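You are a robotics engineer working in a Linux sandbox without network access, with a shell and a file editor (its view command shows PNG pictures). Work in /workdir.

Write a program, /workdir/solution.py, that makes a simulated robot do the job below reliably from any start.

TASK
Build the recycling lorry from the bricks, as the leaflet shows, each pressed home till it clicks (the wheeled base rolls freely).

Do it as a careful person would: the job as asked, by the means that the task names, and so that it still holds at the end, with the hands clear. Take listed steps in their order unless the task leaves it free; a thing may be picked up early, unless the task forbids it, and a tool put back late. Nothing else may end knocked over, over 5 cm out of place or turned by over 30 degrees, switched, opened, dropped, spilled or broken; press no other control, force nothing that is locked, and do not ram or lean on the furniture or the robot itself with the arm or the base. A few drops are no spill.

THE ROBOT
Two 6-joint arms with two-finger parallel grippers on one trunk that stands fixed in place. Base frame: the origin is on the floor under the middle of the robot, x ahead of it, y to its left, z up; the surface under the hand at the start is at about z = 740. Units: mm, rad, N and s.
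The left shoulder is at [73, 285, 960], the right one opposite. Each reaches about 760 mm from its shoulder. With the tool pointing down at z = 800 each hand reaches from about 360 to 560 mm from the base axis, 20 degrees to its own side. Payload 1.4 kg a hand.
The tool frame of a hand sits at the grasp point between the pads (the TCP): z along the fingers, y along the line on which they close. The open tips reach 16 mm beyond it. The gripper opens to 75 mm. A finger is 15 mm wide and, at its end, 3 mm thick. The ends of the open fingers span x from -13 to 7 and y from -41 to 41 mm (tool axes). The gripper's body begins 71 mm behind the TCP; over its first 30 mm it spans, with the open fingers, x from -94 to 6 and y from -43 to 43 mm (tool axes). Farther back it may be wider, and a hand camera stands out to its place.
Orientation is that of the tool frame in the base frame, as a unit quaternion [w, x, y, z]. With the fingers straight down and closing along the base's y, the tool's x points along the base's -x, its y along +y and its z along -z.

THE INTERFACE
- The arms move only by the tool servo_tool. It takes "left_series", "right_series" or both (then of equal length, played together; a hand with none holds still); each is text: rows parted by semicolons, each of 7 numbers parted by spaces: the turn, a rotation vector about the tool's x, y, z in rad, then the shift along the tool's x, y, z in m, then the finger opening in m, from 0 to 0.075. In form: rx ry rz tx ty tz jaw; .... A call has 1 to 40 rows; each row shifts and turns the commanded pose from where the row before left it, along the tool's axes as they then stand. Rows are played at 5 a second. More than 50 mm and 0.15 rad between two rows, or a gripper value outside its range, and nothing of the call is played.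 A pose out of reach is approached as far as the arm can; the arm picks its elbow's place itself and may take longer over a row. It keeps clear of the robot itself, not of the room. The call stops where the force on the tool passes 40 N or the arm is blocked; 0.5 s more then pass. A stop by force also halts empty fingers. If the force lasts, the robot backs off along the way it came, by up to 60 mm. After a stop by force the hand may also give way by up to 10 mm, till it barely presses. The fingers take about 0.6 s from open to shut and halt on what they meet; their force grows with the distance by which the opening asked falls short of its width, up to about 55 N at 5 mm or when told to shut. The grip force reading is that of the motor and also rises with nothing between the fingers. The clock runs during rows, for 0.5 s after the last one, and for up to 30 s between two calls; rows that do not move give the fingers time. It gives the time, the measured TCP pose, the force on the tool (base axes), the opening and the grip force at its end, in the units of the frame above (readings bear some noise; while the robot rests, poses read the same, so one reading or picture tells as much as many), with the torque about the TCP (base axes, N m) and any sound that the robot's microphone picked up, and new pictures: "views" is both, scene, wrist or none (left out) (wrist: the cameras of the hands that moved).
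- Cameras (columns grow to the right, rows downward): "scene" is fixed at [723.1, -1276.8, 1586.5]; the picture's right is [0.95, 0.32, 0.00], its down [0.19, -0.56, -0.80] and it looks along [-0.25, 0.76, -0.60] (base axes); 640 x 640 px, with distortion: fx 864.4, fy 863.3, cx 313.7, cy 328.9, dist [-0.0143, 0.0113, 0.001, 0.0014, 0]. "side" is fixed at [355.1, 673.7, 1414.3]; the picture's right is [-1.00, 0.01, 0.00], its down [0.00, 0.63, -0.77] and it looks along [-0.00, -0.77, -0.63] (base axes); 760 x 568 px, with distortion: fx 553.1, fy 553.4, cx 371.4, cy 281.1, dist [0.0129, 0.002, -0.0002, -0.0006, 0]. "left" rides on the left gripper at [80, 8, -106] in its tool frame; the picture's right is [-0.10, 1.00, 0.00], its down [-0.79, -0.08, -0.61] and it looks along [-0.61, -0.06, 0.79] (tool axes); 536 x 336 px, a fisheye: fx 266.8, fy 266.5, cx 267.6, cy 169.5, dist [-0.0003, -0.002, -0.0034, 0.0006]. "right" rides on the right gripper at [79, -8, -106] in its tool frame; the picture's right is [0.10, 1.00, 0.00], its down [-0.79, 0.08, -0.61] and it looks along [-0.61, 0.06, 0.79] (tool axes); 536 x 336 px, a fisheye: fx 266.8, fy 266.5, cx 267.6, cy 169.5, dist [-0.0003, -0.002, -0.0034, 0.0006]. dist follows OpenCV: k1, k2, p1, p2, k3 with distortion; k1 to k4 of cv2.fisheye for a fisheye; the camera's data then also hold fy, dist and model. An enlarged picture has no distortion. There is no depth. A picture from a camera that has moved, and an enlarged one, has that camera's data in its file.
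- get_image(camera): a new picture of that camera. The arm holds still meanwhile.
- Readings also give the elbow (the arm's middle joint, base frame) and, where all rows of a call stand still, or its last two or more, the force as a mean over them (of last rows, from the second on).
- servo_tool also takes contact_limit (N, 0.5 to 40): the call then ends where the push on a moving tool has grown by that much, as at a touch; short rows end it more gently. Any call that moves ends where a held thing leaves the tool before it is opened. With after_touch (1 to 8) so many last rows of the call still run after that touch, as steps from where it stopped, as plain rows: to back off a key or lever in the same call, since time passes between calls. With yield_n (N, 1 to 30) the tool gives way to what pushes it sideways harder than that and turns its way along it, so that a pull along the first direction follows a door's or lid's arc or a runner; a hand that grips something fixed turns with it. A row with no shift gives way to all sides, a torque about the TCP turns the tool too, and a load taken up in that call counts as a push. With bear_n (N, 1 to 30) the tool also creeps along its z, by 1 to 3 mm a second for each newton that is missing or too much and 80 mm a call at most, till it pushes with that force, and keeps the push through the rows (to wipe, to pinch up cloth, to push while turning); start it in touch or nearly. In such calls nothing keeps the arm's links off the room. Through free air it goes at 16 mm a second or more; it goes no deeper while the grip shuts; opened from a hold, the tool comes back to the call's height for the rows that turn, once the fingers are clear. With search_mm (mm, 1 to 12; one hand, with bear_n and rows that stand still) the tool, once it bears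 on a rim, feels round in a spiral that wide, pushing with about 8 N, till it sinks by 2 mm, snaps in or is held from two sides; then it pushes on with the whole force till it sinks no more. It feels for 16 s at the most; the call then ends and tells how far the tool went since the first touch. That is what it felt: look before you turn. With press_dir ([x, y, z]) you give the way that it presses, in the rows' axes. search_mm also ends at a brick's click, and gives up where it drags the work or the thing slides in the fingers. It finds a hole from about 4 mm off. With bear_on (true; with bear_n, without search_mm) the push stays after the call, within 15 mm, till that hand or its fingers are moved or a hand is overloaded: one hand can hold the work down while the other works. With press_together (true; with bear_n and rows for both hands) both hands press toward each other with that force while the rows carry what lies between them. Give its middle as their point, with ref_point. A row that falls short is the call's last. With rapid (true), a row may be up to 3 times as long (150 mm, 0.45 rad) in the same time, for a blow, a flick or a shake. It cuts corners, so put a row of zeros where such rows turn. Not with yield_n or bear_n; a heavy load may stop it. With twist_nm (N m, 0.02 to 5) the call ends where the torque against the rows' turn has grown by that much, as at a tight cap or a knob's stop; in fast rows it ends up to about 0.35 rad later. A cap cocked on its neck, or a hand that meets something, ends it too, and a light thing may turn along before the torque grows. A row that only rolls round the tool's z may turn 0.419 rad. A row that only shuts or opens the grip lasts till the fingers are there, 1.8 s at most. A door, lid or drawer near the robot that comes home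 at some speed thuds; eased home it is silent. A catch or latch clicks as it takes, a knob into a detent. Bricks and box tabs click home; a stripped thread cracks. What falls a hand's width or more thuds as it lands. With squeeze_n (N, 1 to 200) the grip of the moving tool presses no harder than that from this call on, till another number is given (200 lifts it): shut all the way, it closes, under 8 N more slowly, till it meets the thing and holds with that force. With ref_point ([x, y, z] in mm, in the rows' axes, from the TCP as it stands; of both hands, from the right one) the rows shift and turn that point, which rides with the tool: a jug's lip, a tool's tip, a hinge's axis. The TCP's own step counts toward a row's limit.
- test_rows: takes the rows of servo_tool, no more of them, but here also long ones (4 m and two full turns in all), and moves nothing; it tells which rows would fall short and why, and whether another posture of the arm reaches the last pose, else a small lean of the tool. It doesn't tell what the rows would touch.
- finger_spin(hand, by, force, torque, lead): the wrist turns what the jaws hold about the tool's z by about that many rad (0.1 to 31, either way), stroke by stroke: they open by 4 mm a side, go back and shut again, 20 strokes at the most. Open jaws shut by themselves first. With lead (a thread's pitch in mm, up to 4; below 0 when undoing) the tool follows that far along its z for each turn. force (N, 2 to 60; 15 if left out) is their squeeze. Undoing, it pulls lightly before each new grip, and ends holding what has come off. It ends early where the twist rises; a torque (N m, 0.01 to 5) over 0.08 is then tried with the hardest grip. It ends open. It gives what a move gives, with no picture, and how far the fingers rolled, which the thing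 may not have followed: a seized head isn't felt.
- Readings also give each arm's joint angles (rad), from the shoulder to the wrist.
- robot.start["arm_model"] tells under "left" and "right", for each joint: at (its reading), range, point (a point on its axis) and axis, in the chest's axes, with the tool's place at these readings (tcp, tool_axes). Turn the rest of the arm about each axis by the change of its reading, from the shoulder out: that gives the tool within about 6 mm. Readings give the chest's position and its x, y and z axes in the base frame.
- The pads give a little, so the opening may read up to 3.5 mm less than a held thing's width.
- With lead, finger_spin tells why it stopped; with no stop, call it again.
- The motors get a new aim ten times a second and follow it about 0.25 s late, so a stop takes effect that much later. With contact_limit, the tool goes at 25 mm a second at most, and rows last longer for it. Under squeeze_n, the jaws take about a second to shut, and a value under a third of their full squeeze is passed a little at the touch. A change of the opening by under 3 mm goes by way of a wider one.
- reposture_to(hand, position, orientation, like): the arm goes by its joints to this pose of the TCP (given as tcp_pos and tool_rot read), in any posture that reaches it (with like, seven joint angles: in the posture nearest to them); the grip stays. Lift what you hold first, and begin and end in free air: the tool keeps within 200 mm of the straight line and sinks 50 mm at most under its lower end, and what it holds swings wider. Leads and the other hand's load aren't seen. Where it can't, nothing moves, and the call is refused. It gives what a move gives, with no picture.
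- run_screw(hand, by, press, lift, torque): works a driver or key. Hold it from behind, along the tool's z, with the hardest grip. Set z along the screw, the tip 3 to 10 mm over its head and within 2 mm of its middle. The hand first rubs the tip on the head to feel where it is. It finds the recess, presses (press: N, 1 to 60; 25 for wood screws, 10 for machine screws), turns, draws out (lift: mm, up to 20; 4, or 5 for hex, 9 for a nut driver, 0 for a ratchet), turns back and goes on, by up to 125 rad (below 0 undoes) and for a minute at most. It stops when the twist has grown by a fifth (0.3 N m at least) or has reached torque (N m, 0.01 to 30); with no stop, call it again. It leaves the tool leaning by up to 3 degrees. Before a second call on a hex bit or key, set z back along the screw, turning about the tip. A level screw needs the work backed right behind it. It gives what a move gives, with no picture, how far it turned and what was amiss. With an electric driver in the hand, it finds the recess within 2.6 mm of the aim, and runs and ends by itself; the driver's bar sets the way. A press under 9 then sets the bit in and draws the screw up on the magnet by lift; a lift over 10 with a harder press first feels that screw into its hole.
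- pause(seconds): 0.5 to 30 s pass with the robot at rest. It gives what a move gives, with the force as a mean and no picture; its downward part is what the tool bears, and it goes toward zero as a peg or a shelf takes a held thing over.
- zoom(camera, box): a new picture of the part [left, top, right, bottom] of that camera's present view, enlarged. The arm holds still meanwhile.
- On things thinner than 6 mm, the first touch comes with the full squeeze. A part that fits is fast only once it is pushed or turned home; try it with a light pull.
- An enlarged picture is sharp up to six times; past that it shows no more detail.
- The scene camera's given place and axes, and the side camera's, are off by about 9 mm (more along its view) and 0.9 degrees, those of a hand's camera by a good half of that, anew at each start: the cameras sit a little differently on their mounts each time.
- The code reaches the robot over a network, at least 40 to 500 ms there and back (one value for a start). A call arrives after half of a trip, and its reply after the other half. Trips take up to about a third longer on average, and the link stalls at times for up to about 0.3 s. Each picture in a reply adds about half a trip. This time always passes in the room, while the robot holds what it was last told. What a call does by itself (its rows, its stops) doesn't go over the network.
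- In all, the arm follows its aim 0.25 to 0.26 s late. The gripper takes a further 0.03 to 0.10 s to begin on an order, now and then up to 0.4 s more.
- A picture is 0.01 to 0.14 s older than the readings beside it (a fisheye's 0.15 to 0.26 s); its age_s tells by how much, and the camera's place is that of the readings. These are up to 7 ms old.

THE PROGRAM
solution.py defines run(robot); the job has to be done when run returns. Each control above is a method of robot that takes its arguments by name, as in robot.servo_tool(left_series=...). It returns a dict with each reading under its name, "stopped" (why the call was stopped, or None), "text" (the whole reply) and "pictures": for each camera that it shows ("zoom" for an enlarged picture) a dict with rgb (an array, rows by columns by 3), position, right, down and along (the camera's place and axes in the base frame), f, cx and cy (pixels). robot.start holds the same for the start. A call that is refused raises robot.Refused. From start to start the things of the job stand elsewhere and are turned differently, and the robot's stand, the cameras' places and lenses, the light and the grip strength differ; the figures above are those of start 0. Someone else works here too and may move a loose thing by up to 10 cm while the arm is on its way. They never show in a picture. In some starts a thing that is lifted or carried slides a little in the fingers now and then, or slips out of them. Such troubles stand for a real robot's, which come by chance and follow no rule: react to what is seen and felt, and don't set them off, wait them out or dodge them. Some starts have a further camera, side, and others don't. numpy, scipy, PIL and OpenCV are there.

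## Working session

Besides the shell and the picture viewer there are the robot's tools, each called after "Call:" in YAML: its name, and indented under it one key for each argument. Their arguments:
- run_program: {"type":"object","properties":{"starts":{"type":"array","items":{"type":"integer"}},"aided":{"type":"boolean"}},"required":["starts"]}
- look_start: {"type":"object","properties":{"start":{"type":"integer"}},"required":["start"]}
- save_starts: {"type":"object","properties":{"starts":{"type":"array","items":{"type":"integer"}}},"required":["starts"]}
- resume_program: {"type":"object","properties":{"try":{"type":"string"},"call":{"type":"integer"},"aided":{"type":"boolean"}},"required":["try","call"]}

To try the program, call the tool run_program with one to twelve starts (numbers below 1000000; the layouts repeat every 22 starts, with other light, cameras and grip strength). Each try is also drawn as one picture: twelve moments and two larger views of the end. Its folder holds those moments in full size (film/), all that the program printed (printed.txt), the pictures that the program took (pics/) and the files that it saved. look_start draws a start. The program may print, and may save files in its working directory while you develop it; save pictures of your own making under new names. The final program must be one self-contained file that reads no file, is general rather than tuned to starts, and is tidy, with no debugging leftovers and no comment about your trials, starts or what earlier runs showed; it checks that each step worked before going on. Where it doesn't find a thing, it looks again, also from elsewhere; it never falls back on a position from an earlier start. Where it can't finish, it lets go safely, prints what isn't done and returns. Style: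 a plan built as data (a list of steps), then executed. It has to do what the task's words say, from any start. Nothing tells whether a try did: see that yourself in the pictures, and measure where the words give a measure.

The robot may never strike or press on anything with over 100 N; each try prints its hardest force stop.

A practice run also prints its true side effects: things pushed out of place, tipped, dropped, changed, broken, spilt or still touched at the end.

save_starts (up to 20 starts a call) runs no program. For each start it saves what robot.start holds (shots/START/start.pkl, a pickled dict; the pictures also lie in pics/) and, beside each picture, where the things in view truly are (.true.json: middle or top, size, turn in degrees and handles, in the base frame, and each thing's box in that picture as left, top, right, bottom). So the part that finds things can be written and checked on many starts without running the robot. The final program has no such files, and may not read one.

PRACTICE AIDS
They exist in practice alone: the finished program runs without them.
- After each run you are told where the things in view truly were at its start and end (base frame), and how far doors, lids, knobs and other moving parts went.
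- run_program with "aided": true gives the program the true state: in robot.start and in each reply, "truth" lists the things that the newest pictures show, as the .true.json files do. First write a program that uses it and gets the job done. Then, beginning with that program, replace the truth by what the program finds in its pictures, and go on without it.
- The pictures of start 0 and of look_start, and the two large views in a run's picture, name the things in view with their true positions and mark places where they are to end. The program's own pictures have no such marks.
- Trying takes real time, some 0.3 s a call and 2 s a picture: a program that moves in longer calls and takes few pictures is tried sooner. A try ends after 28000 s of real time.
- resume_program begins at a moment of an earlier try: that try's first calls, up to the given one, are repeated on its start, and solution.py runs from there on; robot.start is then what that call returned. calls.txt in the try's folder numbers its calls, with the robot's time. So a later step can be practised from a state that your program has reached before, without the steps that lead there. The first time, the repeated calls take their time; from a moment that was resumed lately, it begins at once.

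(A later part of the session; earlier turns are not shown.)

```bash
cd /workdir; cat src/i_plan.py src/k_handle.py
```

```text
# ------------------------------------------------------------------ choosing grips, spots and ways

HOVER = 45.0  # how far above its grip the hand stops to look
LEANS = (-35, -24, -12, 0, 12, 24, 35, 45, 52, 58, 64, 70)  # degrees from a part's own upright


def awkwardness(world, arm, tools, opening, without=(), limit=10.0):
    """For each pose of the tool a cost: for joints near their ends and for things near the hand."""
    angles, room = arm.solve(tools)
    clearance = arm.clearance(angles)
    cost = (np.maximum(0.3 - room, 0) / 0.15) ** 2 + (np.maximum(16 - clearance, 0) / 7) ** 2
    cost[(room < 0.04) | (clearance < -2) | (cost > limit)] = np.inf
    possible, hand = np.flatnonzero(np.isfinite(cost)), hand_points(opening)
    for batch in np.array_split(possible, len(possible) // 200 + 1):
        points = carried(tools[batch], hand)
        gap = world.gap(points, without)
        sunk = world.sunk(points - np.outer(8 * (hand[:, 2] < -45), Z)).max(axis=1)
        cost[batch] += (np.maximum(5 - gap, 0) / 2.5) ** 2 + np.maximum(sunk - 0.8, 0) ** 2
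    return cost


def grip(size, quarter=0, lean=12 * DEG, roll=0.0, along=0.0):
    """The tool's pose for holding a box of this size, and the width that lies between the fingers."""
    width, height = size[1 - quarter % 2], size[2]
    tip = 0.0 if height < 10 else min(5.0, height - 13) if height < 30 else height - 13
    tip = max(tip - 0.5 * width * abs(np.sin(roll)), (0.5 * width + 8) * abs(np.sin(roll)))
    along += 0.7 * (lean - 16 * DEG) * min(height - tip, 14)
    tool = hand_pose([along, 0, tip + 3.7 * abs(np.sin(lean))], 0, lean, roll)
    return flat(0, 0, 0, quarter * np.pi / 2) @ tool, width


class Grip:
    """One way to take hold of a thing; `tool` is in the thing's own frame."""

    def __init__(self, arm, tool, width, opening, cost):
        self.arm, self.tool, self.width, self.opening, self.cost = arm, tool, width, opening, cost


def same_spots(tool, other):
    """Whether two poses of the tool put the fingertips down at much the same spots."""
    return abs(tool[:3, 1] @ other[:3, 1]) > 0.9 and length(apply(tool, TIP) - apply(other, TIP)) < 6


def grips(world, arm, thing, building):
    """The ways in which an arm can take a thing, the best first; fewer will do for building."""
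    frame, size = thing.resting()
    if building:
        choices = itertools.product((0, 2), (12, 4, 20, 26), (0,), (0,))
    elif thing.shape == 'base':
        choices = itertools.product((0, 2), (0, 12, 25, 35, 45), (0, -8, 8, -16, 16, -24, 24), (0, -45, 45))
    else:
        choices = itertools.product(range(4), LEANS, (0, -10, 10, -18, 18), (0, -7, 7))
    tools, widths, costs = [], [], []
    for quarter, lean, roll, along in choices:
        tool, width = grip(size, quarter, lean * DEG, roll * DEG, along)
        if abs(along) < size[quarter % 2] / 2 - 6 and (width + 8) * np.sin(abs(roll) * DEG) < size[2] - 5:
            tools.append(tool)
            widths.append(width)
            failures = sum(same_spots(frame @ tool, thing.frame @ old) for old in thing.tried)
            costs.append(((lean - 12) / (12 if building else 35)) ** 2 + abs(roll) / 6
                         + 0.5 * (along != 0) + 2 * failures)
    tools, widths, found = frame @ np.array(tools), np.array(widths), []
    eyes = (tools @ arm.eye)[:, :3, 3]
    costs = costs + 3.0 * world.hidden(thing, eyes + Z * HOVER) + 0.7 * world.hidden(thing, eyes)
    for width, (slack, price) in itertools.product(set(widths), ((16, 0.0), (9, 0.5))):
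        chosen = np.flatnonzero(widths == width)
        total = awkwardness(world, arm, tools[chosen], width + slack, [thing]) + np.take(costs, chosen) + price
        found += [Grip(arm, inverse(thing.frame) @ tools[k], width, width + slack, cost)
                  for k, cost in zip(chosen, total) if cost < 25]
    return sorted(found, key=lambda found: found.cost)


def varied(options):
    """The grips without those that are much like a better one."""
    kept = []
    for option in options:
        if all(np.trace(option.tool[:3, :3].T @ other.tool[:3, :3]) < 1 + 2 * np.cos(11 * DEG)
               or length(option.tool[:3, 3] - other.tool[:3, 3]) > 12 for other in kept):
            kept.append(option)
    return kept[:50]


def spots(world, shape, without, spacing, yaws):
    """Level poses on the mat, and the room that a thing of this shape has about it at each."""
    half = np.array([96, TRACK / 2] if shape == 'base' else [20, 20])
    outline = np.array([(x, y, 5) for x in np.linspace(-half[0], half[0], 3 + int(half[0]) // 12)
                        for y in (-half[1], 0, half[1])])
    frames = np.array([flat(x, y, BOARD, yaw) for x in np.arange(world.near, world.far, spacing)
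                       for y in np.arange(-600, 200, spacing) if np.hypot(x - 60, abs(y) - 300) < 600
                       for yaw in yaws])
    frames = frames[world.on_mat(carried(frames, outline)).min(axis=1) > 8]
    batches = np.array_split(frames, len(frames) // 1000 + 1)
    return frames, np.concatenate([world.gap(carried(batch, outline), without) for batch in batches])


def berth_box(frame):
    return (*frame[:2, 3], yaw_of(frame), SIZES['base'][0] / 2, TRACK / 2, BOARD)


def stages(world, builder, thing, berth):
    """Poses at which a part may be put down for the builder to take, with their costs, the best first."""
    frames, room = spots(world, thing.shape, [thing], 18, [0.0])
    room = np.minimum(room, side_gap(frames[:, :3, 3], berth_box(berth)) - 35)
    reach = length(frames[:, :2, 3] - builder.chain.foot[:2])
    keep = (room > 12) & (reach < 570)
    turns = np.array([flat(0, 0, 0, yaw) for yaw in np.arange(12) * np.pi / 6])
    frames = (frames[keep, None] @ turns).reshape(-1, 4, 4)
    room, reach = np.repeat(room[keep], 12), np.repeat(reach[keep], 12)
    direct = np.min([awkwardness(world, builder, frames @ grip(SIZES[thing.shape], quarter)[0], 64, [thing], 3)
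                     for quarter in (0, 2)], axis=0)
    cost = np.minimum(direct, 4 + np.maximum(reach - 450, 0) / 40) + ((40 - room) / 20) ** 2
    cost += 3 * (length(frames[:, :3, 3] - thing.middle) < 45) * (abs(frames[:, :3, 0] @ thing.frame[:3, 0]) > 0.9)
    order = np.argsort(cost)
    return frames[order], cost[order]


def berths(world, builder):
    """Poses at which the lorry may be built, with their costs, the best first."""
    base = world.base
    spares = [t for t in world.things if t.colour in SPARE_COLOURS]
    frames, room = spots(world, 'base', [base], 15, np.arange(-6, 7) * 8 * DEG + np.pi / 2)
    if tilt_of(base.frame) < 1.5 * DEG and world.on_mat(base.corners).min() > 12:
        here = flat(*base.frame[:2, 3], BOARD, yaw_of(base.frame))
        frames, room = np.r_[[here], frames], np.r_[40, room]
        room[0] = 40 + 1e-3
    spoke = frames[:, :2, 3] - builder.chain.foot[:2]
    skew = np.arcsin(np.clip((unit(spoke) * frames[:, :2, 0]).sum(axis=1), -1, 1))
    cost = (((length(spoke) - 365) / 50) ** 2 + (skew / 0.3) ** 2 + (spoke[:, 1] / 200) ** 2
            + (np.maximum(40 - room, 0) / 25) ** 2 + 2.0 * (room < 15) - 1.5 * (room > 40))
    for spare in spares:
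        local = abs((spare.middle - frames[:, :3, 3])[:, None] @ frames[:, :3, :2])[:, 0]
        cost[(local < [96 + 45, TRACK / 2 + 45]).all(axis=1)] = np.inf
    order = np.argsort(cost)[:300]
    frames, cost = frames[order], cost[order]
    tools = np.array([flat(x, 0, z) @ grip(SIZES['brick'], quarter)[0]
                      for x in (-80, 80) for z in (32, 140) for quarter in (0, 2)])
    room = builder.solve((frames[:, None] @ tools).reshape(-1, 4, 4))[1].reshape(len(frames), -1)
    cost = cost + (np.maximum(0.25 - room, 0) ** 2).mean(axis=1) / 0.1 ** 2
    order = np.argsort(cost)
    return frames[order], cost[order]


def releases(world, arm, thing, held, opening, targets, costs):
    """The best way to put a held thing down at one of the targets: cost, tool and target.

    It may be let go with a slant, from which it settles; one that lies on its head goes on its side."""
    size, corners = SIZES[thing.shape], CORNERS * SIZES[thing.shape]
    stance = np.eye(4)
    if held[2, 2] > 0.6:
        stance = pose(Z * size[0] / 2, turn(Y * np.pi / 2 * np.sign(held[2, 0]))) @ pose(-Z * size[2] / 2)
    closing, best = (stance @ inverse(held))[:3, 1], (np.inf, None, None)
    for slant in (0,) if thing.shape == 'base' else (0, -9, 9, -18, 18, -26, 26):
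        frame = pose(axes=turn(closing * slant * DEG)) @ stance
        tips = apply(frame @ inverse(held), hand_points(arm.opening)[:8])
        frame = shifted(frame, -Z * min(apply(frame, corners)[:, 2].min(), tips[:, 2].min()))
        tools = targets @ frame @ inverse(held)
        room = arm.solve(tools)[1]
        total = costs + (slant / 12) ** 2 + (np.maximum(0.3 - room, 0) / 0.15) ** 2
        chosen = np.argsort(np.where(room > 0.04, total, np.inf))[:40]
        total = costs[chosen] + (slant / 12) ** 2 + awkwardness(world, arm, tools[chosen], opening, [thing])
        if len(chosen) and total.min() < best[0]:
            k = chosen[total.argmin()]
            best = (total.min(), tools[k], targets[k] @ stance)
    return best


def way(world, arm, goal, load=None, without=()):
    """Joint aims from the arm's aim to a goal, passing over all things and short of the leaflet."""
    points = hand_points(max(arm.opening, 60)) if load is None else np.r_[hand_points(60), load]
    tools = np.array(arm.swing(arm.aimed, goal))
    if length(goal[:2, 3] - arm.aimed[:2, 3]) < 15 and len(tools) < 3:
        return list(arm.solve(tools[1:])[0])
    lift = world.lift(carried(tools, points), without)
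    lift = np.array([(lift - 5 * np.maximum(abs(np.arange(len(lift)) - k) - 1, 0)).max() for k in range(len(lift))])
    tools[:, 2, 3] += lift
    tools[1:-1, 0, 3] -= np.maximum(world.beyond(carried(tools, points)).max(axis=1) + 10, 0)[1:-1]
    aims = list(arm.solve(tools)[0])
    return aims[:1] * (2 * (lift[0] > 3)) + aims[1:] + aims[-1:] * int(lift[-1] > 3) + [arm.solve(goal)[0]]


# ------------------------------------------------------------------ taking things up and putting them down

def turned_about(vector, thing):
    """A turn about a thing's middle, in its own frame."""
    middle = pose(Z * SIZES[thing.shape][2] / 2)
    return middle @ pose(axes=turn(vector)) @ inverse(middle)


def squared(thing, held, share=1.0):
    """A pose in the tool's frame moved midway between the pads, and by this share turned flat against them."""
    axis = held[:3, abs(held[1, :3]).argmax()]
    axes = turn(share * np.cross(axis * np.sign(axis[1]), Y)) @ held[:3, :3]
    return pose(middle_of(thing.shape, held) * [1, 0, 1], axes) @ pose(-Z * SIZES[thing.shape][2] / 2)


def find_held(view, thing, held, settled=True):
    """A held thing's pose in the camera's frame.

    It may have slid or swung between the fingers; if it was gripped askew, it may have stayed so."""
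    tool, body, closing = inverse(view.arm.eye), thing.body, abs(held[1, :3]) > 0.7
    shares, fits = (1, 0.5, 0) if abs(held[1, :3]).max() < np.cos(5 * DEG) else (1,), [(None, 0.0)]
    if settled:
        fits.append(view.fit(body, tool @ held, 0.4, (tool @ held, [0.2] * 3 + [0.3 * DEG] * 3)))
    elif thing.shape == 'base':
        fits += [view.track(body, tool @ squared(thing, held, share), (6, 4, 4, 2 * DEG)) for share in shares]
    best = max(((*fit, fit[1] + 0.07) for fit in fits), key=lambda fit: fit[2])
    for angles, search, handicap in (((0,), 4, 0.0), ((0, -7, 7), 8, 0.04), (range(-42, 43, 6), 18, 0.1)):
        for share in shares:
            start, give = squared(thing, held, share), 1 if share == 1 else 6
            pads = (tool @ start, np.r_[np.where(closing, 0.3 * give, 10), np.where(closing, 1, 0.5 * DEG * give)])
            guesses = [tool @ pose(TIP, turn(Y * angle * DEG)) @ pose(-TIP) @ start for angle in angles]
            seen, score = view.find(body, guesses, search, 1.2 + 0.8 * (search > 4), pads, 1 + search // 4)
            if abs(difference(pads[0], seen)[:3] @ closing) < 3 + give:
                best = max(best, (seen, score, score - handicap - 0.03 * (share < 1)), key=lambda fit: fit[2])
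        if best[1] > {'black': 0.42, 'dark grey': 0.5}.get(thing.colour, 0.6):
            break
    if best[2] < 0.42:
        show(view, [(thing.body, seen)], f'not held {score:.2f}')  #DBG
        raise Trouble(f'{thing} is not in the hand as it should be')
    return best[:2]


class Handler:
    """Takes, carries and puts down things with either hand."""

    def __init__(self, world, scout):
        self.world, self.scout = world, scout
        self.taken = None  # the thing last taken, its pose in the tool's frame and the tool's pose then

    def view(self, arm, thing, margin):
        """A picture of a thing, in which what stands before it is marked."""
        view, camera = arm.look(thing.middle, max(SIZES[thing.shape]) * 0.6 + margin), arm.camera
        ray = np.linspace(thing.middle, camera[:3, 3], 20)
        view.screens += [(other.body.moved(inverse(camera) @ other.frame), 1.0) for other in self.world.things
                         if other is not thing and box_gap(ray, other.boxes()[0]).min() < 100]
        view.screens.append((PLINTH_BODY.moved(inverse(camera)), 1.0))
        return view

    def sight(self, arm, thing, search):
        """Looks at a thing afresh, within so many mm of where it should be and then farther."""
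        for search in (search, 30, 110) if thing.load else (search, 30):
            view = self.view(arm, thing, search + 6)
            guess = inverse(arm.camera) @ thing.frame
            step = (2.5 if thing.shape == 'base' else 5) * DEG
            turns = np.arange(-(search // 10), search // 10 + 1) * step * (1 + (search > 30))
            guesses = [guess @ turned_about(thing.frame[2, :3] * angle, thing) for angle in turns]
            if thing.shape != 'base':
                seen, score = view.find(thing.body, guesses, search, tries=3)
                score *= (colour_costs(view, thing.shape, seen)[:, thing.misfits.argmin()] < 20).any()
            else:
                guess = guess if search < 30 else view.find(thing.body, guesses, search)[0]
                seen, score = best_slot(view, thing, view.track(thing.body, guess, (7.5, 8, 3, 3 * DEG))[0], 25)
            show(view, [(thing.body, seen)], f'sight {score:.2f}'); note('  sight', search, round(score, 2), sd(difference(thing.frame, arm.camera @ seen)))  #DBG
            if score > (0.62 if 6 < search < 30 else 0.5):
                break
        else:
            thing.lost = True
            raise Trouble(f'{thing} is not where it was')
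        seen = stud_end(view, thing.shape, seen)
        change = difference(thing.frame, arm.camera @ seen)
        first = not any(sighting[0] is arm for sighting in thing.sightings[-1:])
        if length(change[:3]) > (25 if first else 7) or length(change[3:]) > (0.12 if first else 0.07):
            self.world.moved(thing, arm.camera @ seen)
        thing.sighted(view, seen)
        if len(thing.sightings) > 1 and length(change[:3]) > 5:
            self.world.calibrate((6, 3, 1))
        thing.frame, thing.lost = arm.camera @ seen, False
        return change

    def watch(self, arm, thing):
        """Corrects the pose of a thing that lies between the fingers, if enough of it shows."""
        view, guess = self.view(arm, thing, 11), inverse(arm.camera) @ thing.frame
        if thing.shape == 'base':
            seen, score = view.track(thing.body, guess, (6, 6, 2, 2 * DEG))
        else:
            up = abs(thing.frame[2, :3]) > 0.7
            seen, score = view.find(thing.body, [guess], 5, 1.5,
                                    (guess, np.r_[np.where(up, 0.6, 4), np.where(up, 2, 0.5) * DEG]), 3)
        show(view, [(thing.body, seen)], f'watch {score:.2f}'); note('  watch', round(score, 2), sd(difference(guess, seen)))  #DBG
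        if score > 0.52 and abs((arm.camera @ seen - thing.frame)[2, 3]) < 3:
            thing.frame = arm.camera @ seen

    def rise(self, arm, height):
        heights = [*np.arange(3, min(height, 22), 5), (height + 20) / 2, height, height]
        swings = 1.0 * (np.array(heights) < 21)
        arm.play(arm.swaying([shifted(arm.aimed, Z * z) for z in heights], swings))

    def descend(self, thing, grip):
        """Lowers the open fingers on both sides of a thing; beside a thin one they touch the ground."""
        arm, size = grip.arm, thing.resting()[1]
        thin, offset, opening = size[2] < 10, np.zeros(3), grip.opening
        touching = thin and tilt_of(thing.frame) < 4 * DEG
        for height in (HOVER, 9, 9, 9):
            tool = shifted(thing.frame @ grip.tool, -offset)
            aims = [arm.solve(shifted(tool, Z * height))[0]] * 2 * (height < HOVER)
            arm.play(aims + (arm.landing if touching else arm.easing)(tool, height), opening)
            self.watch(arm, thing)
            miss = apply(arm.tool, TIP) - apply(thing.frame @ grip.tool, TIP)
            note('  at grip', miss, 'force', arm.force)  #DBG
            if length(miss[:2]) < 2.5 and -2 < miss[2] < (3.0 if touching else 1.6 if thin else 2.2):
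                return
            if thin and miss[2] > 1.5 and length(miss[:2]) < 3:
                opening = grip.width + 6
            offset = np.clip(offset + 0.6 * miss * [1, 1, not touching], [-6, -6, -3], [6, 6, 3])
        if abs(miss @ arm.tool[:3, 0]) > 7 or miss[2] > (4.0 if thin else 6.0):
            raise Trouble('the fingers did not get down beside the part')

    def take(self, thing, grip):
        """Takes a thing up; gives its pose in the tool's frame."""
        arm, hover = grip.arm, shifted(thing.frame @ grip.tool, Z * HOVER)
        self.scout.engage(arm)
        thing.tried.append(grip.tool)
        arm.play(way(self.world, arm, hover), grip.opening)
        for _ in range(4):
            if arm.trims < 2:
                arm.play(arm.easing(hover))
                arm.trim()
        if not self.world.hidden(thing, arm.camera[:3, 3]):
            change = self.sight(arm, thing, 14)
            if length(change[:3]) > 16 or length(change[3:]) > 0.15:
                thing.tried = thing.tried[:-1]
                raise Trouble('the grip has to be planned anew')
            thing.tried = thing.tried or [grip.tool]
        self.descend(thing, grip)
        held = inverse(arm.tool) @ thing.frame
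        self.taken = (thing, held, arm.tool)
        arm.play([arm.aim], 0)
        if abs(arm.opening - grip.width) > 5:
            raise Trouble('the fingers did not close on the part')
        self.rise(arm, 25)
        view = arm.look(middle_of(thing.shape, arm.tool @ held), max(SIZES[thing.shape]) * 0.6 + 14)
        try:
            seen, score = find_held(view, thing, held, False)
        except Trouble:
            if len(thing.tried) < 3 or abs(arm.opening - grip.width) > 5:
                raise
            return squared(thing, held, 0.5)
        show(view, [(thing.body, seen)], f'held {score:.2f}'); note('  held', round(score, 2), sd(difference(held, arm.eye @ seen)), 'opening', arm.opening)  #DBG
        return arm.eye @ seen

    def put(self, arm, thing, held, targets, costs):
        """Puts a held thing down at the best of the targets."""
        opening = arm.opening + 11
        costs = costs.copy()
        for _ in range(6):
            cost, tool, target = releases(self.world, arm, thing, held, opening, targets, costs)
            if tool is None:
                raise Trouble('there is no place to put the part down')
            if arm.allows([arm.solve(shifted(tool, Z * 35))[0], arm.solve(tool)[0]]):
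                break
            costs[length(targets[:, :3, 3] - target[:3, 3]) < 30] += 10
        note('  put', round(cost, 1), fmt(target))  #DBG
        self.set_down(arm, thing, held, tool, target)

    def set_down(self, arm, thing, held, tool, target):
        """Carries a held thing till the tool has this pose, and lets go of it."""
        arm.play(way(self.world, arm, shifted(tool, Z * 35), apply(held, CORNERS * SIZES[thing.shape]), [thing]))
        arm.play(arm.easing(shifted(tool, -Z * 1.0), 35))
        self.world.moved(thing, target)
        arm.play([arm.aim], arm.opening + 11)
        self.rise(arm, 45)

    def free(self, arm):
        """Puts what the shut hand holds back where it was taken, or notes that it has fallen out."""
        thing, held, tool = self.taken
        arm.play([arm.aim] * 4)
        if arm.opening > 8:
            tried = thing.tried
            self.rise(arm, 22)
            self.set_down(arm, thing, held, tool, tool @ held)
            thing.tried = tried
        else:
            self.world.moved(thing, flat(*(arm.tool @ held)[:2, 3], BOARD, yaw_of(arm.tool @ held)))
            thing.lost = True
            self.rise(arm, 40)
            arm.play([arm.aim], WIDE)

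    def shift(self, thing, targets, costs, limit=np.inf):
        """Moves a thing to the best of the targets, if there is a way that costs less than the limit."""
        options = [option for arm in self.world.arms for option in varied(grips(self.world, arm, thing, False))]
        if not thing.upright:
            options = [g for g in options if abs(g.tool[2, 1]) < 0.3 and (g.tool[2, 2] < -0.3 or thing.frame[2, 2] < -0.6)]
        options.sort(key=lambda option: option.cost)
        plans = []
        while options or plans:
            while options and options[0].cost < min([limit] + [plan[0] - 0.5 for plan in plans]):
                option = options.pop(0)
                cost = releases(self.world, option.arm, thing, inverse(option.tool), option.width + 10, targets, costs)[0]
                plans.append((option.cost + cost + np.random.uniform(0, 0.5), option))
            plans.sort(key=lambda plan: plan[0])
            if not plans or plans[0][0] >= limit:
                break
            cost, option = plans.pop(0)
            if self.reaches(thing, option):
                note(' shift with', option.arm.side, round(option.cost, 1), round(cost, 1), 'width', option.width, option.opening, 'tool z', option.tool[:3, 2])  #DBG
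                self.put(option.arm, thing, self.take(thing, option), targets, costs)
                return True
            note('  unreached', option.arm.side, round(cost, 1), fmt(thing.frame @ option.tool))  #DBG
        return False

    def reaches(self, thing, grip):
        self.scout.engage(grip.arm)
        tool = thing.frame @ grip.tool
        return grip.arm.allows(grip.arm.solve(np.array([shifted(tool, Z * HOVER), tool]))[0])
```

```bash
cd /workdir; cat src/m_build.py src/z_main.py; cat t49.py; cat t57.py
```

```text
# ------------------------------------------------------------------ building

class Workshop:
    """The steps of the plan."""

    def __init__(self, robot):
        self.link = Link(robot)
        self.world = World([Arm(self.link, 'left'), Arm(self.link, 'right')])
        self.scout = Scout(self.world)
        self.hands = Handler(self.world, self.scout)
        self.arm = None  # the arm that builds
        self.berth = None  # the pose at which the lorry is built
        self.unheard = 0  # how many parts on the lorry have not been heard to click
        self.drift = {}  # for either heading of the hand: by how much a part lands off its aim

    def persist(self, thing, attempt, tries=12):
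        """Repeats an attempt at a thing till it says that it is done, and gets over what goes wrong."""
        reason = 'no way was found'
        for _ in range(tries):
            try:
                self.recover(thing)
                if attempt():
                    return
            except Missing:
                raise
            except Trouble as trouble:
                reason = str(trouble)
                note(' TROUBLE', reason)  #DBG
        raise Trouble(reason)

    def recover(self, thing):
        """Frees the hand, and finds again what has gone astray."""
        arm, base = self.scout.working, self.world.base
        if arm is not None and arm.jaw == 0:
            self.hands.free(arm)
        if base is not None and base.lost:
            self.view_lorry() if base.load else self.scout.seek(base)
        if thing is not None and thing.lost:
            self.scout.seek(thing)

    def view_lorry(self):
        """Looks at the whole lorry from above."""
        base = self.world.base
        arm = self.scout.visit(1.0 * (side_gap(CELLS, base.boxes()[0]) < 20))[0]
        self.hands.sight(arm, base, 14)

    def survey(self, needs):
        """Finds every part and chooses the arm that builds."""
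        for arm in self.world.arms:
            self.persist(None, lambda: self.scout.prepare(arm))
        self.persist(None, lambda: self.scout.survey(needs), 3)
        self.arm = min(self.world.arms, key=lambda arm: length(arm.chain.foot - self.world.base.middle))
        for t in self.world.things: note('thing', t.colour, t.shape, len(t.sightings), round(t.weight), fmt(t.frame), np.diff(np.sort(t.misfits)[:2]).round(1))  #DBG

    def stage(self, thing, limit=np.inf):
        """Moves a part to where the building arm takes it more easily, clear of the berth."""
        thing.mishaps = 0
        return self.hands.shift(thing, *stages(self.world, self.arm, thing, self.berth), limit)

    def berth_base(self):
        """Brings the base to where the building arm reaches all of it well."""
        world, base = self.world, self.world.base
        self.persist(base, lambda: self.view_lorry() or True)
        self.berth = berths(world, self.arm)[0][0]
        note('berth', fmt(self.berth), 'base', fmt(base.frame))  #DBG
        self.persist(base, lambda: self.berthed(20, 0.12))

    def berthed(self, slack, skew):
        """Whether the lorry stands at its berth. If not, the berth is cleared and it is put there."""
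        world, base = self.world, self.world.base
        miss = difference(self.berth, base.frame)
        if (abs(miss[0]) < slack and abs(miss[1]) < slack * 0.7 and abs(wrap(miss[5], np.pi)) < skew
                and tilt_of(base.frame) < (2 + 2 * bool(base.load)) * DEG):
            return True
        for thing in [t for t in world.things if t is not base and t.colour not in SPARE_COLOURS]:
            if side_gap(thing.corners, berth_box(self.berth)).min() < 18 and not thing.lost:
                note('clear', thing)  #DBG
                with contextlib.suppress(Missing):
                    self.persist(thing, lambda: self.stage(thing))
        self.hands.shift(base, np.array([self.berth, self.berth @ HALF_TURN]), np.zeros(2))
        self.view_lorry()
        return False

    def fit(self, colour, shape, place, height):
        """Fetches a part and presses it home; place is along the lorry from its middle."""
        world, base, seat = self.world, self.world.base, pose([place, 0, height])
        seats = [seat] if shape == 'slope' else [seat, seat @ HALF_TURN]

        def attempt():
            if thing.seat is None:
                self.bring(thing, seats)
            if thing.seat is not None and thing not in base.load:
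                self.verify(thing)
            return thing in base.load

        world.calibrate()
        things = [t for t in world.things if t.kind == (colour, shape)]
        for thing in sorted(things, key=lambda t: (t.lost, length(t.middle - base.middle))):
            note('=====', colour, shape, place, height, fmt(thing.frame), 'cpu', round(time.process_time()), 'wall', round(time.time() - T0))  #DBG
            with contextlib.suppress(Missing):
                self.persist(thing, attempt, 16)
                return self.secure()
        raise Missing(f'the {"lorry" if base.lost else f"{colour} {shape}"} is nowhere to be seen')

    def bring(self, thing, seats):
        """Takes a part to one of its seats, or else makes that easier for the next attempt."""
        if not self.berthed(60, 0.3):
            return
        options = grips(self.world, self.arm, thing, True) if thing.upright else []
        askew = SIZES[thing.shape][2] < 10 and abs(thing.frame[2, 1]) > 0.07
        for option in options:
            option.cost += min(self.seat_cost(option.tool, seat) for seat in seats) + 6 * askew + 2 * thing.mishaps
        options.sort(key=lambda option: option.cost)
        option = next((option for option in options[:6] if self.hands.reaches(thing, option)), None)
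        cost = np.inf if option is None else option.cost
        note(' direct', round(cost, 1))  #DBG
        if cost > 3.5 and self.stage(thing, cost - 2):
            return
        if option is None:
            thing.lost = True
            raise Trouble(f'no way was found to take {thing}')
        held = self.hands.take(thing, option)
        thing.tried, thing.mishaps = [], thing.mishaps + 1
        self.press_home(thing, held, min(seats, key=lambda seat: self.seat_cost(inverse(held), seat)))

    def seat_cost(self, tool, seat):
        """The cost of a grip at a seat; the camera had better not look over the part beside it."""
        room = self.arm.solve(self.world.base.frame @ seat @ tool)[1]
        facing = -(seat @ tool)[0, 0] * neighbour_side(self.world.base, seat)
        return (max(0.25 - room, 0) / 0.08) ** 2 + 0.6 * (facing < 0)

    def press_home(self, thing, held, seat):
        """Seats the held part, lets go of it and looks at the lorry."""
        arm, world, base = self.arm, self.world, self.world.base
        drift = self.drift.setdefault((seat @ inverse(held))[0, 0] > 0, np.zeros(6))
        note('  tips', apply(inverse(held), TIP), 'lean', round(np.arcsin(held[2, 0]) / DEG))  #DBG
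        seating = Seating(world, arm, thing, held, seat, drift)
        try:
            seating.finish()
        except Trouble as trouble:
            note('  seating', trouble)  #DBG
            if not seating.engaged:
                raise
        thing.seat = seat
        world.moved(base, base.frame)
        world.moved(thing, base.frame @ seat)
        if seating.home:
            world.join(thing)
        arm.play([arm.aim], WIDE)
        self.hands.rise(arm, 80)
        self.hands.sight(arm, base, 6)
        note('  DONE home', seating.home, self.link.clicks, 'off berth', sd(difference(self.berth, base.frame)))  #DBG

    def hover(self, part, opening):
        """Brings the fingertips over a part on the lorry; gives their pose on its top, in the lorry's frame."""
        arm, base = self.arm, self.world.base
        top = part.seat[:3, 3] + [{'slope': 5, 'bar': -3}.get(part.shape, 0), 0, SIZES[part.shape][2]]
        tool = min((flat(*top, yaw) @ hand_pose([3.4, 0, 0.9], 0, 15 * DEG) for yaw in (0, np.pi)),
                   key=lambda tool: -min(arm.solve(base.frame @ tool)[1], 0.25) + 0.01 * tool[0, 0] * top[0] / 80)
        self.scout.engage(arm)
        arm.play(way(self.world, arm, shifted(base.frame @ tool, Z * 30)), opening)
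        self.hands.sight(arm, base, 14)
        return tool

    def sits(self, part, height):
        """Whether a part that has been let go is seen over its studs, lower than this; if not, it is loose."""
        self.hover(part, WIDE)
        seat, part.seat = part.seat, None
        self.world.moved(part, self.world.base.frame @ seat)
        miss = self.hands.sight(self.arm, part, 5)
        note('  sits', sd(miss))  #DBG
        if length(miss[:2]) < 2.5 and miss[2] < height:
            part.seat = seat
        return part.seat is not None

    def push_home(self, part, clicks):
        """Pushes on a part with the fingertips, harder each time, till so many clicks have been heard."""
        arm, base = self.arm, self.world.base
        for force in BAR_PUSHES if part.shape == 'bar' else PUSHES:
            tool = self.hover(part, 13)
            arm.play(arm.easing(shifted(base.frame @ tool, Z * 6), 24))
            self.hands.sight(arm, base, 6)
            angles, spot = arm.solve(base.frame @ tool)[0], apply(base.frame @ tool, [6.5, 0, 16])
            force = bearable(arm, angles, force, spot)
            note('  tip', apply(inverse(base.frame @ part.seat) @ arm.tool, [6.5, 0, 16]))  #DBG
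            arm.play([arm.pushing(angles, -Z * force * share, spot)
                      for share in (0, 0.3, 0.6, 0.85, 1, 1, 1, 1, 0.6, 0.3, 0, 0)])
            self.hands.rise(arm, 30)
            note('  thumbed', part, round(force), self.link.clicks, clicks)  #DBG
            if self.link.clicks >= clicks:
                break
        self.hands.sight(arm, base, 14)
        return self.link.clicks >= clicks

    def verify(self, part):
        """A part that was let go without a click is pushed home, if it is on its studs."""
        clicks = len(self.world.base.load) + 1 - self.unheard
        if self.sits(part, 5.5) and ((self.push_home(part, clicks) and not self.unheard) or self.sits(part, 2.0)):
            self.world.join(part)

    def secure(self):
        """If a click is missing, or a part has popped loose, the topmost parts are pushed again."""
        base = self.world.base
        clicks = len(base.load) - self.unheard
        for part in sorted(base.tops(), key=lambda part: abs(part.seat - base.load[-1].seat)[0, 3]):
            with contextlib.suppress(Trouble):
                self.persist(base, lambda: self.link.clicks >= clicks or self.push_home(part, clicks) or True, 3)
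        self.unheard = max(len(base.load) - self.link.clicks, 0)

    def inspect(self):
        """Every part must have clicked home and stayed so."""
        self.unheard = 0
        self.secure()
        if self.unheard:
            raise Trouble(f'{self.unheard} of the parts were not heard to click home')

    def rest(self):
        """Lets go of what may be held, and takes both hands out of the way."""
        for arm in self.world.arms:
            with contextlib.suppress(Trouble):
                if arm.jaw == 0:
                    self.persist(None, lambda: True, 3)
            for _ in range(3):
                with contextlib.suppress(Trouble):
                    arm.play([arm.aim], WIDE)
                    self.scout.park(arm)
                    break


# ------------------------------------------------------------------ the plan

def slot(number):
    """The middle of one of the six places on the base, counted from its front."""
    return (2.5 - number) * 2 * PITCH


FIRST, SECOND, THIRD = BASE_DECK, BASE_DECK + BRICK, BASE_DECK + 2 * BRICK
BODY = list(enumerate(('green', 'red', 'yellow', 'blue'), 1))
PARTS = [*((colour, 'brick', slot(k), FIRST) for k, colour in BODY),
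         ('white', 'brick', slot(0), FIRST), ('black', 'brick', slot(5), FIRST),
         *((colour, 'brick', slot(k), SECOND) for k, colour in BODY),
         ('light blue', 'brick', slot(0), SECOND), ('orange', 'slope', slot(5), SECOND),
         *(('grey', 'tile', slot(k), THIRD) for k, _ in BODY),
         ('white', 'plate', slot(0), THIRD), ('orange', 'bar', slot(0) + PITCH / 2, THIRD + PLATE)]
PLAN = [('survey', [('dark grey', 'base')] + [part[:2] for part in PARTS]),
        ('berth_base',),
        *(('fit', *part) for part in PARTS),
        ('inspect',)]


@guarded  #DBG
def run(robot):
    workshop = Workshop(robot)
    steps = list(PLAN)
    try:
        while steps:
            name, *arguments = steps[0]
            getattr(workshop, name)(*arguments)
            steps.pop(0)
        print('The lorry is built.')
    except Trouble as trouble:
        print(f'Stopped: {trouble}.')
        print('Not done:', ', '.join(' '.join(word for word in step if isinstance(word, str)) for step in steps))
    finally:
        workshop.rest()
from dev import *
import re
def world_of(run):
    n=int(re.findall(r'start(\d+)',run)[0]); st=pickle.load(open(f'shots/{n%22}/start.pkl','rb'))
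    w=Workshop(FakeRobot(st)); W=w.world
    for l in open(f'runs/{run}/log.txt'):
        if 'lacking' in l and 'mat [' in l: W.mat=tuple(float(v) for v in l.split('mat [')[1].split(']')[0].split())
        m=re.match(r'\[\d+\] thing (.*) (\w+) \d+ \d+ \[(.*?)\] yaw (\S+) up \[(.*?)\]',l)
        if m:
            up=np.array([float(v) for v in m[5].split()])*DEG; z=np.r_[up,np.sqrt(max(1-up@up,0))]
            if m[2]=='bar' and z[2]<.5: continue
            x=np.array([np.cos(float(m[4])*DEG),np.sin(float(m[4])*DEG),0]); x[2]=-(x@z)/z[2]; x=unit(x)
            t=Thing(m[2],pose([float(v) for v in m[3].split()],np.c_[x,np.cross(z,x),z])); t.misfits[NAMES.index(m[1])]=-9; t.weight=1; W.things.append(t)
    W.near,W.far=W.mat[0]-W.mat[3]-5,W.mat[0]+W.mat[3]+5
    w.arm=min(W.arms,key=lambda arm: length(arm.chain.foot - W.base.middle)); w.berth=berths(W,w.arm)[0][0]
    return w
def plan(w,t):
    res=[]
    w.hands.reaches=lambda *a: True
    w.hands.take=lambda thing,o: res.append(o) or inverse(o.tool)
    w.hands.put=lambda arm,thing,held,tg,c: res.append(releases(w.world,arm,thing,held,res[0].width+10,tg,c)[0])
    w.stage(t); return res
if __name__=='__main__':
  def note(*a): pass
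  for run in sys.argv[1:]:
    w=world_of(run); print(run,w.arm.side,np.round(w.world.mat,2))
    for t in w.world.things:
        if t.shape=='base' or t.colour in SPARE_COLOURS: continue
        g=grips(w.world,w.arm,t,True); d=g[0].cost if g else np.inf
        if d<3.5 and not(SIZES[t.shape][2]<10 and abs(t.frame[2,1])>.07): continue
        r=plan(w,t)
        if not r: print('  NONE',t,fmt(t.frame),round(d,1)); continue
        o=r[0]; T=t.frame@o.tool
        if o.cost>1.5 or r[1]>4: print('  ',t,t.frame[:3,3].round(),round(tilt_of(t.frame)/DEG),'direct',round(d,1),o.arm.side,'grip',round(o.cost,1),'put',round(r[1],1),'w',o.width,o.opening,'lean/roll',(np.arcsin([o.tool[2,0],o.tool[2,1]])/DEG).round())
from t49 import *
def note(*a): pass
w=world_of('030_start137'); W=w.world; print(w.arm.side)
t=[t for t in W.things if t.shape=='slope'][0]
W.things=[x for x in W.things if x.shape in('base','slope','tile','plate','bar') or x.colour in SPARE_COLOURS]
W.base.frame=flat(444.5,-300,749,np.pi/2)
for F in (flat(363.5,84,749,150*DEG),flat(385,28.5,749,104*DEG)):
    t.frame=F
    for g in grips(W,w.arm,t,True)[:8]:
        T=t.frame@g.tool; seat=pose([-80,0,51.2])
        print(round(g.cost,1),round(w.seat_cost(g.tool,seat),1),fmt(T),w.arm.solve(T),w.arm.solve(shifted(T,Z*45))[1])
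    print()
```

```bash
cd /workdir; grep -n "thing\|lacking" runs/032_start158/log.txt | head -30; grep -n "=====" runs/032_start158/log.txt | tail -3; tail -30 runs/032_start158/log.txt; cat src/h_world.py
```

```text
16:[0]   lacking [('white', 'plate'), ('red', 'brick'), ('green', 'brick'), ('black', 'brick'), ('white', 'brick'), ('grey', 'tile'), ('orange', 'slope'), ('orange', 'bar'), ('dark grey', 'base')] unseen 0.58 mat [ 391.69 -147.21    0.02  130.16  391.04  749.  ]
25:[0]   lacking [('white', 'plate'), ('red', 'brick'), ('black', 'brick'), ('white', 'brick'), ('grey', 'tile'), ('orange', 'slope'), ('orange', 'bar')] unseen 0.54 mat [ 388.44 -149.65    0.01  130.79  392.12  749.  ]
32:[0]   lacking [('white', 'plate'), ('red', 'brick'), ('black', 'brick'), ('white', 'brick'), ('grey', 'tile'), ('orange', 'slope')] unseen 0.37 mat [ 387.5 -150.5    0.   130.   392.   749. ]
46:[0]   lacking [('white', 'plate')] unseen 0.23 mat [ 389.5 -148.5    0.   132.   394.   749. ]
56:[0]   lacking [] unseen 0.15 mat [ 389.5 -148.5    0.   132.   394.   749. ]
65:[0]   lacking [] unseen 0.11 mat [ 390.89 -148.97   -0.01  131.79  394.31  749.  ]
73:[0]   lacking [] unseen 0.05 mat [ 390.87 -148.35    0.01  131.43  394.49  749.  ]
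113:[0] thing dark grey base 1 531 [ 435.8 -196.8  749. ] yaw 94.3 up [ 0. -0.] [inf]
114:[0] thing green brick 6 1032 [512.5 -36.7 748.9] yaw 97.3 up [-0. -0.] [32.8]
115:[0] thing blue brick 6 1025 [468.1  27.2 748.9] yaw 28.4 up [ 0. -0.] [14.1]
116:[0] thing yellow brick 6 993 [325.7 125.1 749.1] yaw 121.8 up [ 0.  -0.1] [23.]
117:[0] thing purple brick 5 836 [402.9 -18.9 749. ] yaw 0.2 up [ 0. -0.] [20.7]
118:[0] thing green brick 5 825 [491.6 227.3 748.9] yaw 144.7 up [ 0. -0.] [27.3]
119:[0] thing blue brick 5 816 [ 244.1 -243.5  749. ] yaw 107.7 up [-0.6 -0. ] [8.5]
120:[0] thing red brick 5 792 [ 282.1 -153.3  749.1] yaw 27.2 up [ 0.1 -0.1] [21.4]
121:[0] thing black brick 5 761 [486.8 308.1 739.6] yaw 91.8 up [ 0.1 -0.2] [16.3]
122:[0] thing light blue brick 4 711 [298.8   2.9 749.1] yaw 109.2 up [ 0. -0.] [11.3]
123:[0] thing brown brick 4 662 [ 289.3 -347.7  749.1] yaw 1.8 up [0.1 0. ] [8.4]
124:[0] thing yellow brick 4 656 [ 423.4 -374.6  749. ] yaw 140.5 up [-0.  0.] [16.8]
125:[0] thing white brick 4 635 [277.6 296.1 741.2] yaw 36.1 up [ 0.1 -0.2] [17.]
126:[0] thing white plate 4 626 [405.8 122.1 749.1] yaw 166.9 up [-0.  0.] [inf]
127:[0] thing red brick 3 483 [216.7  89.8 745. ] yaw 0.0 up [-16.4  -0.4] [11.7]
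128:[0] thing orange slope 3 343 [212.1 -59.6 745.5] yaw -103.1 up [-10.5  -0.8] [inf]
129:[0] thing grey tile 4 240 [224.6 175.5 748.3] yaw 42.7 up [-13.4  -0.2] [inf]
130:[0] thing grey tile 3 182 [ 249.1 -463.2  749. ] yaw 133.7 up [-0.1  0. ] [inf]
131:[0] thing grey tile 2 149 [ 290.4 -582.9  748.9] yaw 118.6 up [ 0. -0.] [inf]
132:[0] thing orange bar 2 132 [ 396.6 -560.7  749.4] yaw 38.2 up [ 14.4 -55.4] [inf]
133:[0] thing grey tile 1 68 [ 212.6 -565.6  749. ] yaw 129.7 up [ 0. -0.] [inf]
718:    self.persist(thing, attempt, 16)
721:    self.recover(thing)
595:[193] ===== grey tile -48.0 70.4 [226.5 175.1 748. ] yaw 42.6 up [-13.4  -0.2] cpu 152 wall 3651
640:[213] ===== white plate 80.0 70.4 [407.5 121.1 749.1] yaw 166.7 up [-0.  0.] cpu 162 wall 3912
660:[221] ===== orange bar 88.0 76.80000000000001 [ 396.9 -561.8  748.8] yaw 37.5 up [ 14.3 -55.5] cpu 166 wall 4004
  File "solution.py", line 1566, in study
    view = arm.look(place, 125 if kind == 'base' else 48)
  File "solution.py", line 769, in look
    picture = self.link.call('zoom', camera=self.side, box=box)['pictures']['zoom']
              ~~~~~~~~~~~~~~^^^^^^^^^^^^^^^^^^^^^^^^^^^^^^^^^^^
  File "solution.py", line 549, in call
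    if time.time() - T0 > 4500: raise RuntimeError('wall time')  #DBG
                                ^^^^^^^^^^^^^^^^^^^^^^^^^^^^^^^
RuntimeError: wall time

During handling of the above exception, another exception occurred:

Traceback (most recent call last):
  File "solution.py", line 119, in run
    try: f(robot)
         ~^^^^^^^
  File "solution.py", line 2379, in run
    workshop.rest()
    ~~~~~~~~~~~~~^^
  File "solution.py", line 2339, in rest
    arm.play([arm.aim], WIDE)
    ~~~~~~~~^^^^^^^^^^^^^^^^^
  File "solution.py", line 677, in play
    reply = self.link.call('servo_tool', **{self.side + '_series': ';'.join(rows[first:first + 40])})
  File "solution.py", line 549, in call
    if time.time() - T0 > 4500: raise RuntimeError('wall time')  #DBG
                                ^^^^^^^^^^^^^^^^^^^^^^^^^^^^^^^
RuntimeError: wall time

[221] end cpu 290 wall 4500 rss 179


# ------------------------------------------------------------------ the things and where they lie

ERROR_SPREAD = np.r_[8, 5, 5, 0.01, 0.025, 0.012, [0.02] * 6, [0.002] * 6, [0.005] * 3]


class Thing:
    """A part or the base, with the sightings of it since it last moved."""

    def __init__(self, shape, frame):
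        self.shape, self.frame, self.body = shape, frame, SHAPES[shape]
        self.sightings, self.weight = [], 0.0
        self.misfits = np.where(np.isin(NAMES, PALETTES[shape]), 0.0, np.inf)  # of each colour
        self.seat = None  # its pose on the base, once it has been let go there
        self.load = []  # for the base: the parts on it
        self.tried = []  # the poses of the tool, in its own frame, at which a grip has failed
        self.mishaps = 0  # how often it has been taken to the lorry in vain from where it lies
        self.lost = False

    def __str__(self):
        return f'the {self.colour} {self.shape}'

    @property
    def middle(self):
        return middle_of(self.shape, self.frame)

    @property
    def corners(self):
        return apply(self.frame, CORNERS * SIZES[self.shape])

    @property
    def upright(self):
        return self.frame[2, 2] > 0.8

    @property
    def colour(self):
        return NAMES[self.misfits.argmin()]

    @property
    def kind(self):
        return self.colour, self.shape

    @property
    def doubtful(self):
        """Whether another colour would explain the pictures nearly as well."""
        return np.diff(np.sort(self.misfits)[:2])[0] < 3

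    def tops(self):
        """For the base: the topmost part in each of its places."""
        return list({part.seat[0, 3] // (2 * PITCH): part for part in self.load}.values())

    def resting(self):
        """A frame under its middle whose z is the thing's most upward axis, and its sizes in that."""
        up = self.frame[2, :3]
        z = np.eye(3)[abs(up).argmax()] * np.sign(up[abs(up).argmax()])
        y = Z if z[1] else Y
        axes = np.c_[np.cross(y, z), y, z]
        size = abs(axes.T) @ SIZES[self.shape]
        return pose(self.middle, self.frame[:3, :3] @ axes) @ pose(-Z * size[2] / 2), size

    def boxes(self):
        """Upright boxes that hold it."""
        frame, size = self.resting()
        yaw, studs = yaw_of(frame), STUD_HEIGHT * (self.shape != 'tile')
        grow = abs(frame[:2, 2] @ frame[:2, :2]) * size[2] / 2 + studs * (not self.upright) * X[:2]
        boxes = [(*self.middle[:2], yaw, *(size[:2] / 2 + grow), self.corners[:, 2].max() + studs * self.upright)]
        if self.shape == 'base':
            for end in (-1, 1):
                x, y, top = apply(frame, [end * 80, 0, BASE_DECK])
                boxes.append((x, y, yaw, 18, TRACK / 2, top))
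        for part in self.load:
            boxes += Thing(part.shape, self.frame @ part.seat).boxes()
        return boxes

    def like(self, frame):
        """Of the two ways round that look the same, the one nearer to this thing's pose."""
        flipped = self.shape != 'slope' and frame[:3, 1] @ self.frame[:3, 1] < 0
        return frame @ HALF_TURN if flipped else frame

    def sighted(self, view, seen):
        camera = view.arm.camera_of(view)
        seen = inverse(camera) @ self.like(camera @ seen)
        ray = seen[:3, :3].T @ unit(seen[:3, 3])
        vague = length(seen[:3, 3]) / 300 * (1.6 if self.shape in ('tile', 'bar') else 1.0)
        weight = np.eye(6) / (0.007 + 0.007 * vague) ** 2
        weight[:3, :3] = np.linalg.inv(np.eye(3) * 1.4 ** 2 + np.outer(ray, ray) * (1.5 * vague ** 2) ** 2)
        self.sightings.append((view.arm, view.angles, view.strain, seen, weight))


def error_slopes(arm, angles, strain, frame):
    """How a pose that the camera sees shifts and turns, along its own axes, with each error."""
    tool, points, axes = arm.chain.links(angles + arm.errors[6:12] + arm.errors[12:18] * strain)
    base = arm.base
    tool, points, axes = base @ tool, apply(base, points), axes @ base[:3, :3].T
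    points = np.r_[[arm.chain.foot] * 3, points, points, [apply(tool, TIP)] * 3]
    axes = np.r_[np.eye(3), axes, axes * strain[:, None], tool[:3, :3].T]
    twists = np.r_[np.eye(3, 6), np.c_[np.cross(axes, frame[:3, 3] - points), axes]]
    return np.r_[frame[:3, :3].T @ twists[:, :3].T, frame[:3, :3].T @ twists[:, 3:].T]


def calibrate(arms, things, doubts):
    """Sets the arms' errors and the things' poses so that all sightings agree.

    Most things lie flat on the board; doubts say, round by round, how far off they may seem."""
    columns = {arm: slice(21 * k, 21 * k + 21) for k, arm in enumerate(arms)}
    for doubt in doubts:
        normal = np.diag(np.tile(1 / ERROR_SPREAD ** 2, len(arms)))
        push = -normal @ np.concatenate([arm.errors for arm in arms])
        blocks = []
        for thing in things:
            own, cross, pull = np.eye(6) * 1e-6, np.zeros((len(push), 6)), np.zeros(6)
            for arm, angles, strain, seen, weight in thing.sightings:
                frame = arm.tool_at(angles, strain) @ arm.eye @ seen
                miss, slopes = difference(thing.frame, frame), error_slopes(arm, angles, strain, frame)
                weight = weight / (1 + miss @ weight @ miss / (12 * doubt ** 2))
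                normal[columns[arm], columns[arm]] += slopes.T @ weight @ slopes
                push[columns[arm]] -= slopes.T @ weight @ miss
                cross[columns[arm]] -= slopes.T @ weight
                own += weight
                pull += weight @ miss
            up = thing.frame[2, :3]
            if up[2] > 0.9 and thing.sightings:
                miss = np.array([thing.frame[2, 3] - BOARD, -up[1], up[0]])
                spread = np.array([1.3, 0.012, 0.012]) * doubt
                stiffness = 9 / spread ** 2 / (1 + ((miss / spread) ** 2).sum() / 3) ** 2
                own[2:5, 2:5] += np.diag(stiffness)
                pull[2:5] += stiffness * miss * [-1, 1, 1]
            own = np.linalg.inv(own)
            normal -= cross @ own @ cross.T
            push -= cross @ own @ pull
            blocks.append((own, cross, pull))
        step = np.linalg.solve(normal, push)
        for arm in arms:
            arm.errors = arm.errors + step[columns[arm]]
        for thing, (own, cross, pull) in zip(things, blocks):
            thing.frame = nudged(thing.frame, own @ (pull - cross.T @ step))


class World:
    """What is known of the things, and of the board with its green mat."""

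    def __init__(self, arms):
        self.arms = arms
        self.things, self.former, self.overviews = [], [], []
        self.mat = None  # a box
        self.near, self.far = 200.0, 460.0  # the mat's ends along x; cautious till it is seen
        self.niches = []  # x and y up to which the table behind the board is free, as a thing lay there

    @property
    def base(self):
        return max((t for t in self.things if t.shape == 'base'), key=lambda t: t.weight, default=None)

    def calibrate(self, doubts=(1,)):
        calibrate(self.arms, [thing for thing in self.things + self.former if thing.sightings], doubts)

    def moved(self, thing, frame):
        """Keeps a thing's old sightings for the calibration, and puts it elsewhere."""
        if len(thing.sightings) > 1:
            self.former.append(Thing(thing.shape, thing.frame))
            self.former[-1].sightings = thing.sightings
        thing.frame, thing.sightings, thing.tried = frame, [], []

    def join(self, part):
        """Makes a part one with the lorry."""
        self.base.load.append(part)
        self.base.body = self.base.body.topped(part.body.moved(part.seat))
        self.things.remove(part)

    def add(self, view, shape, seen, weight, misfits):
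        """Takes in a sighting, as of a known thing if one like it lies there."""
        frame = view.arm.camera_of(view) @ seen
        gate = 20 if view.arm.errors.any() else 45
        alike = [t for t in self.things if t.shape == shape and length(t.frame[:3, 3] - frame[:3, 3]) < gate
                 and length(difference(t.frame, t.like(frame))[3:]) < 0.17]
        thing = min(alike, key=lambda t: length(t.frame[:3, 3] - frame[:3, 3]), default=None)
        if thing is None:
            thing = Thing(shape, frame)
            self.things.append(thing)
        thing.sighted(view, seen)
        thing.misfits += misfits
        thing.weight += weight

    def likely(self):
        """The things that lie on the ground, without those that overlap a better founded one."""
        kept = []
        for thing in sorted(self.things, key=lambda t: (t is not self.base, -t.weight)):
            place = np.r_[thing.middle[:2], TABLE]
            if (TABLE - 7 < thing.corners[:, 2].min() < BOARD + 6 and place[0] < self.far + 25
                    and all(box_gap(place, other.boxes()[0]) > 3 for other in kept)
                    and (thing.shape != 'base' or thing is self.base)):
                kept.append(thing)
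        return kept

    def sort_out(self, stock):
        """Where a kind is there too often, the least certain of them is of its next best kind, if that is short."""
        things = self.likely()
        for thing in sorted(things, key=lambda t: -t.misfits.min() / max(len(t.sightings), 1)):
            found, other = [t.kind for t in things], (NAMES[thing.misfits.argsort()[1]], thing.shape)
            if found.count(thing.kind) > stock.count(thing.kind) and found.count(other) < stock.count(other):
                thing.misfits[thing.misfits.argmin()] = np.inf

    def find_mat(self):
        """Finds the mat as the dull green patch in all overviews."""
        green = seen = 0
        for overview in self.overviews:
            rgb, valid = overview.from_above(*AREA, BOARD, 1)
            red, middle, blue = (rgb + 1.0).transpose(2, 0, 1)
            excess = 1 - (red + blue) / (2 * middle)
            green += valid & (excess > 0.09) & (excess < 0.4) & (abs(red - blue) < 0.35 * middle) & (middle > 45)
            seen += valid
        mask = cv2.morphologyEx((green > 0.45 * seen).astype(np.uint8), cv2.MORPH_OPEN, np.ones((5, 5)))
        count, labels, stats, _ = cv2.connectedComponentsWithStats(mask)
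        large = [k for k in range(1, count) if stats[k, cv2.CC_STAT_AREA] > 150]
        if large:
            cells = np.argwhere(np.isin(labels, large))[:, ::-1] * 4 + AREA[0] + 1.5
            (x, y), size, yaw = cv2.minAreaRect(cells.astype(np.float32))
            size = size if abs(wrap(yaw, 180)) < 45 else size[::-1]
            self.mat = (x, y, wrap(yaw, 90) * DEG, size[0] / 2, size[1] / 2, BOARD)
            self.near, self.far = cells[:, 0].min(), max(cells[:, 0].max(), 460.0)

    # ---- room to move

    def on_mat(self, points):
        """How far inside the mat's edge points lie, seen from above."""
        return -side_gap(points, self.mat)

    def sunk(self, points):
        """How deep points lie in the table or the board, whose edge is known to some mm only."""
        x, y, yaw, half_x, half_y, top = self.mat
        board = (x - 14 * np.cos(yaw), y - 14 * np.sin(yaw), yaw, half_x + 18, half_y + 4, top)
        inward = np.minimum(0.35 * (8 - side_gap(points, board)), 3.8)
        return np.maximum(TABLE - points[..., 2], np.minimum(BOARD - points[..., 2], inward))

    def beyond(self, points):
        """How far points reach toward the leaflet, which leans back behind the board."""
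        foot = self.far + 25
        for x, y in self.niches:
            foot = np.maximum(foot, x - 2 * np.maximum(abs(points[..., 1] - y) - 45, 0))
        return points[..., 0] - foot - 0.5 * (points[..., 2] - TABLE)

    def obstacles(self, without=()):
        """The boxes of the things, and that of the bins which stand left of the robot."""
        bins = (self.near - 350, 740, 0, 300, 300, 910)
        return [bins] + [box for thing in self.things if thing not in without for box in thing.boxes()]

    def gap(self, points, without=()):
        """For each set of points (the last axis but one) its least distance from anything, up to 40 mm."""
        gap = np.minimum(-0.9 * self.beyond(points), 40)
        for box in self.obstacles(without):
            close = (points[..., 2] < box[5] + 40) & (abs(points[..., 1] - box[1]) < max(box[3:5]) * 1.5 + 40)
            gap[close] = np.minimum(gap[close], box_gap(points[close], box))
        return gap.min(axis=-1)

    def hidden(self, thing, eyes):
        """For places of a camera: whether the plinth or another thing hides the top of this one."""
        top = np.r_[thing.middle[:2], thing.corners[:, 2].max()]
        rays = np.linspace(top, eyes, 24, axis=-2)
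        return np.minimum(self.gap(rays, [thing]), box_gap(rays, PLINTH_SCREEN).min(axis=-1)) < 0

    def lift(self, points, without=(), margin=28.0):
        """For each set of points how far it must rise to pass over everything near it."""
        floor = np.full(points.shape[:-1], BOARD)
        for box in [PLINTH] + self.obstacles(without):
            floor = np.where(side_gap(points, box) < 25, np.maximum(floor, box[5]), floor)
        return np.maximum(floor + margin - points[..., 2], 0).max(axis=-1)
```

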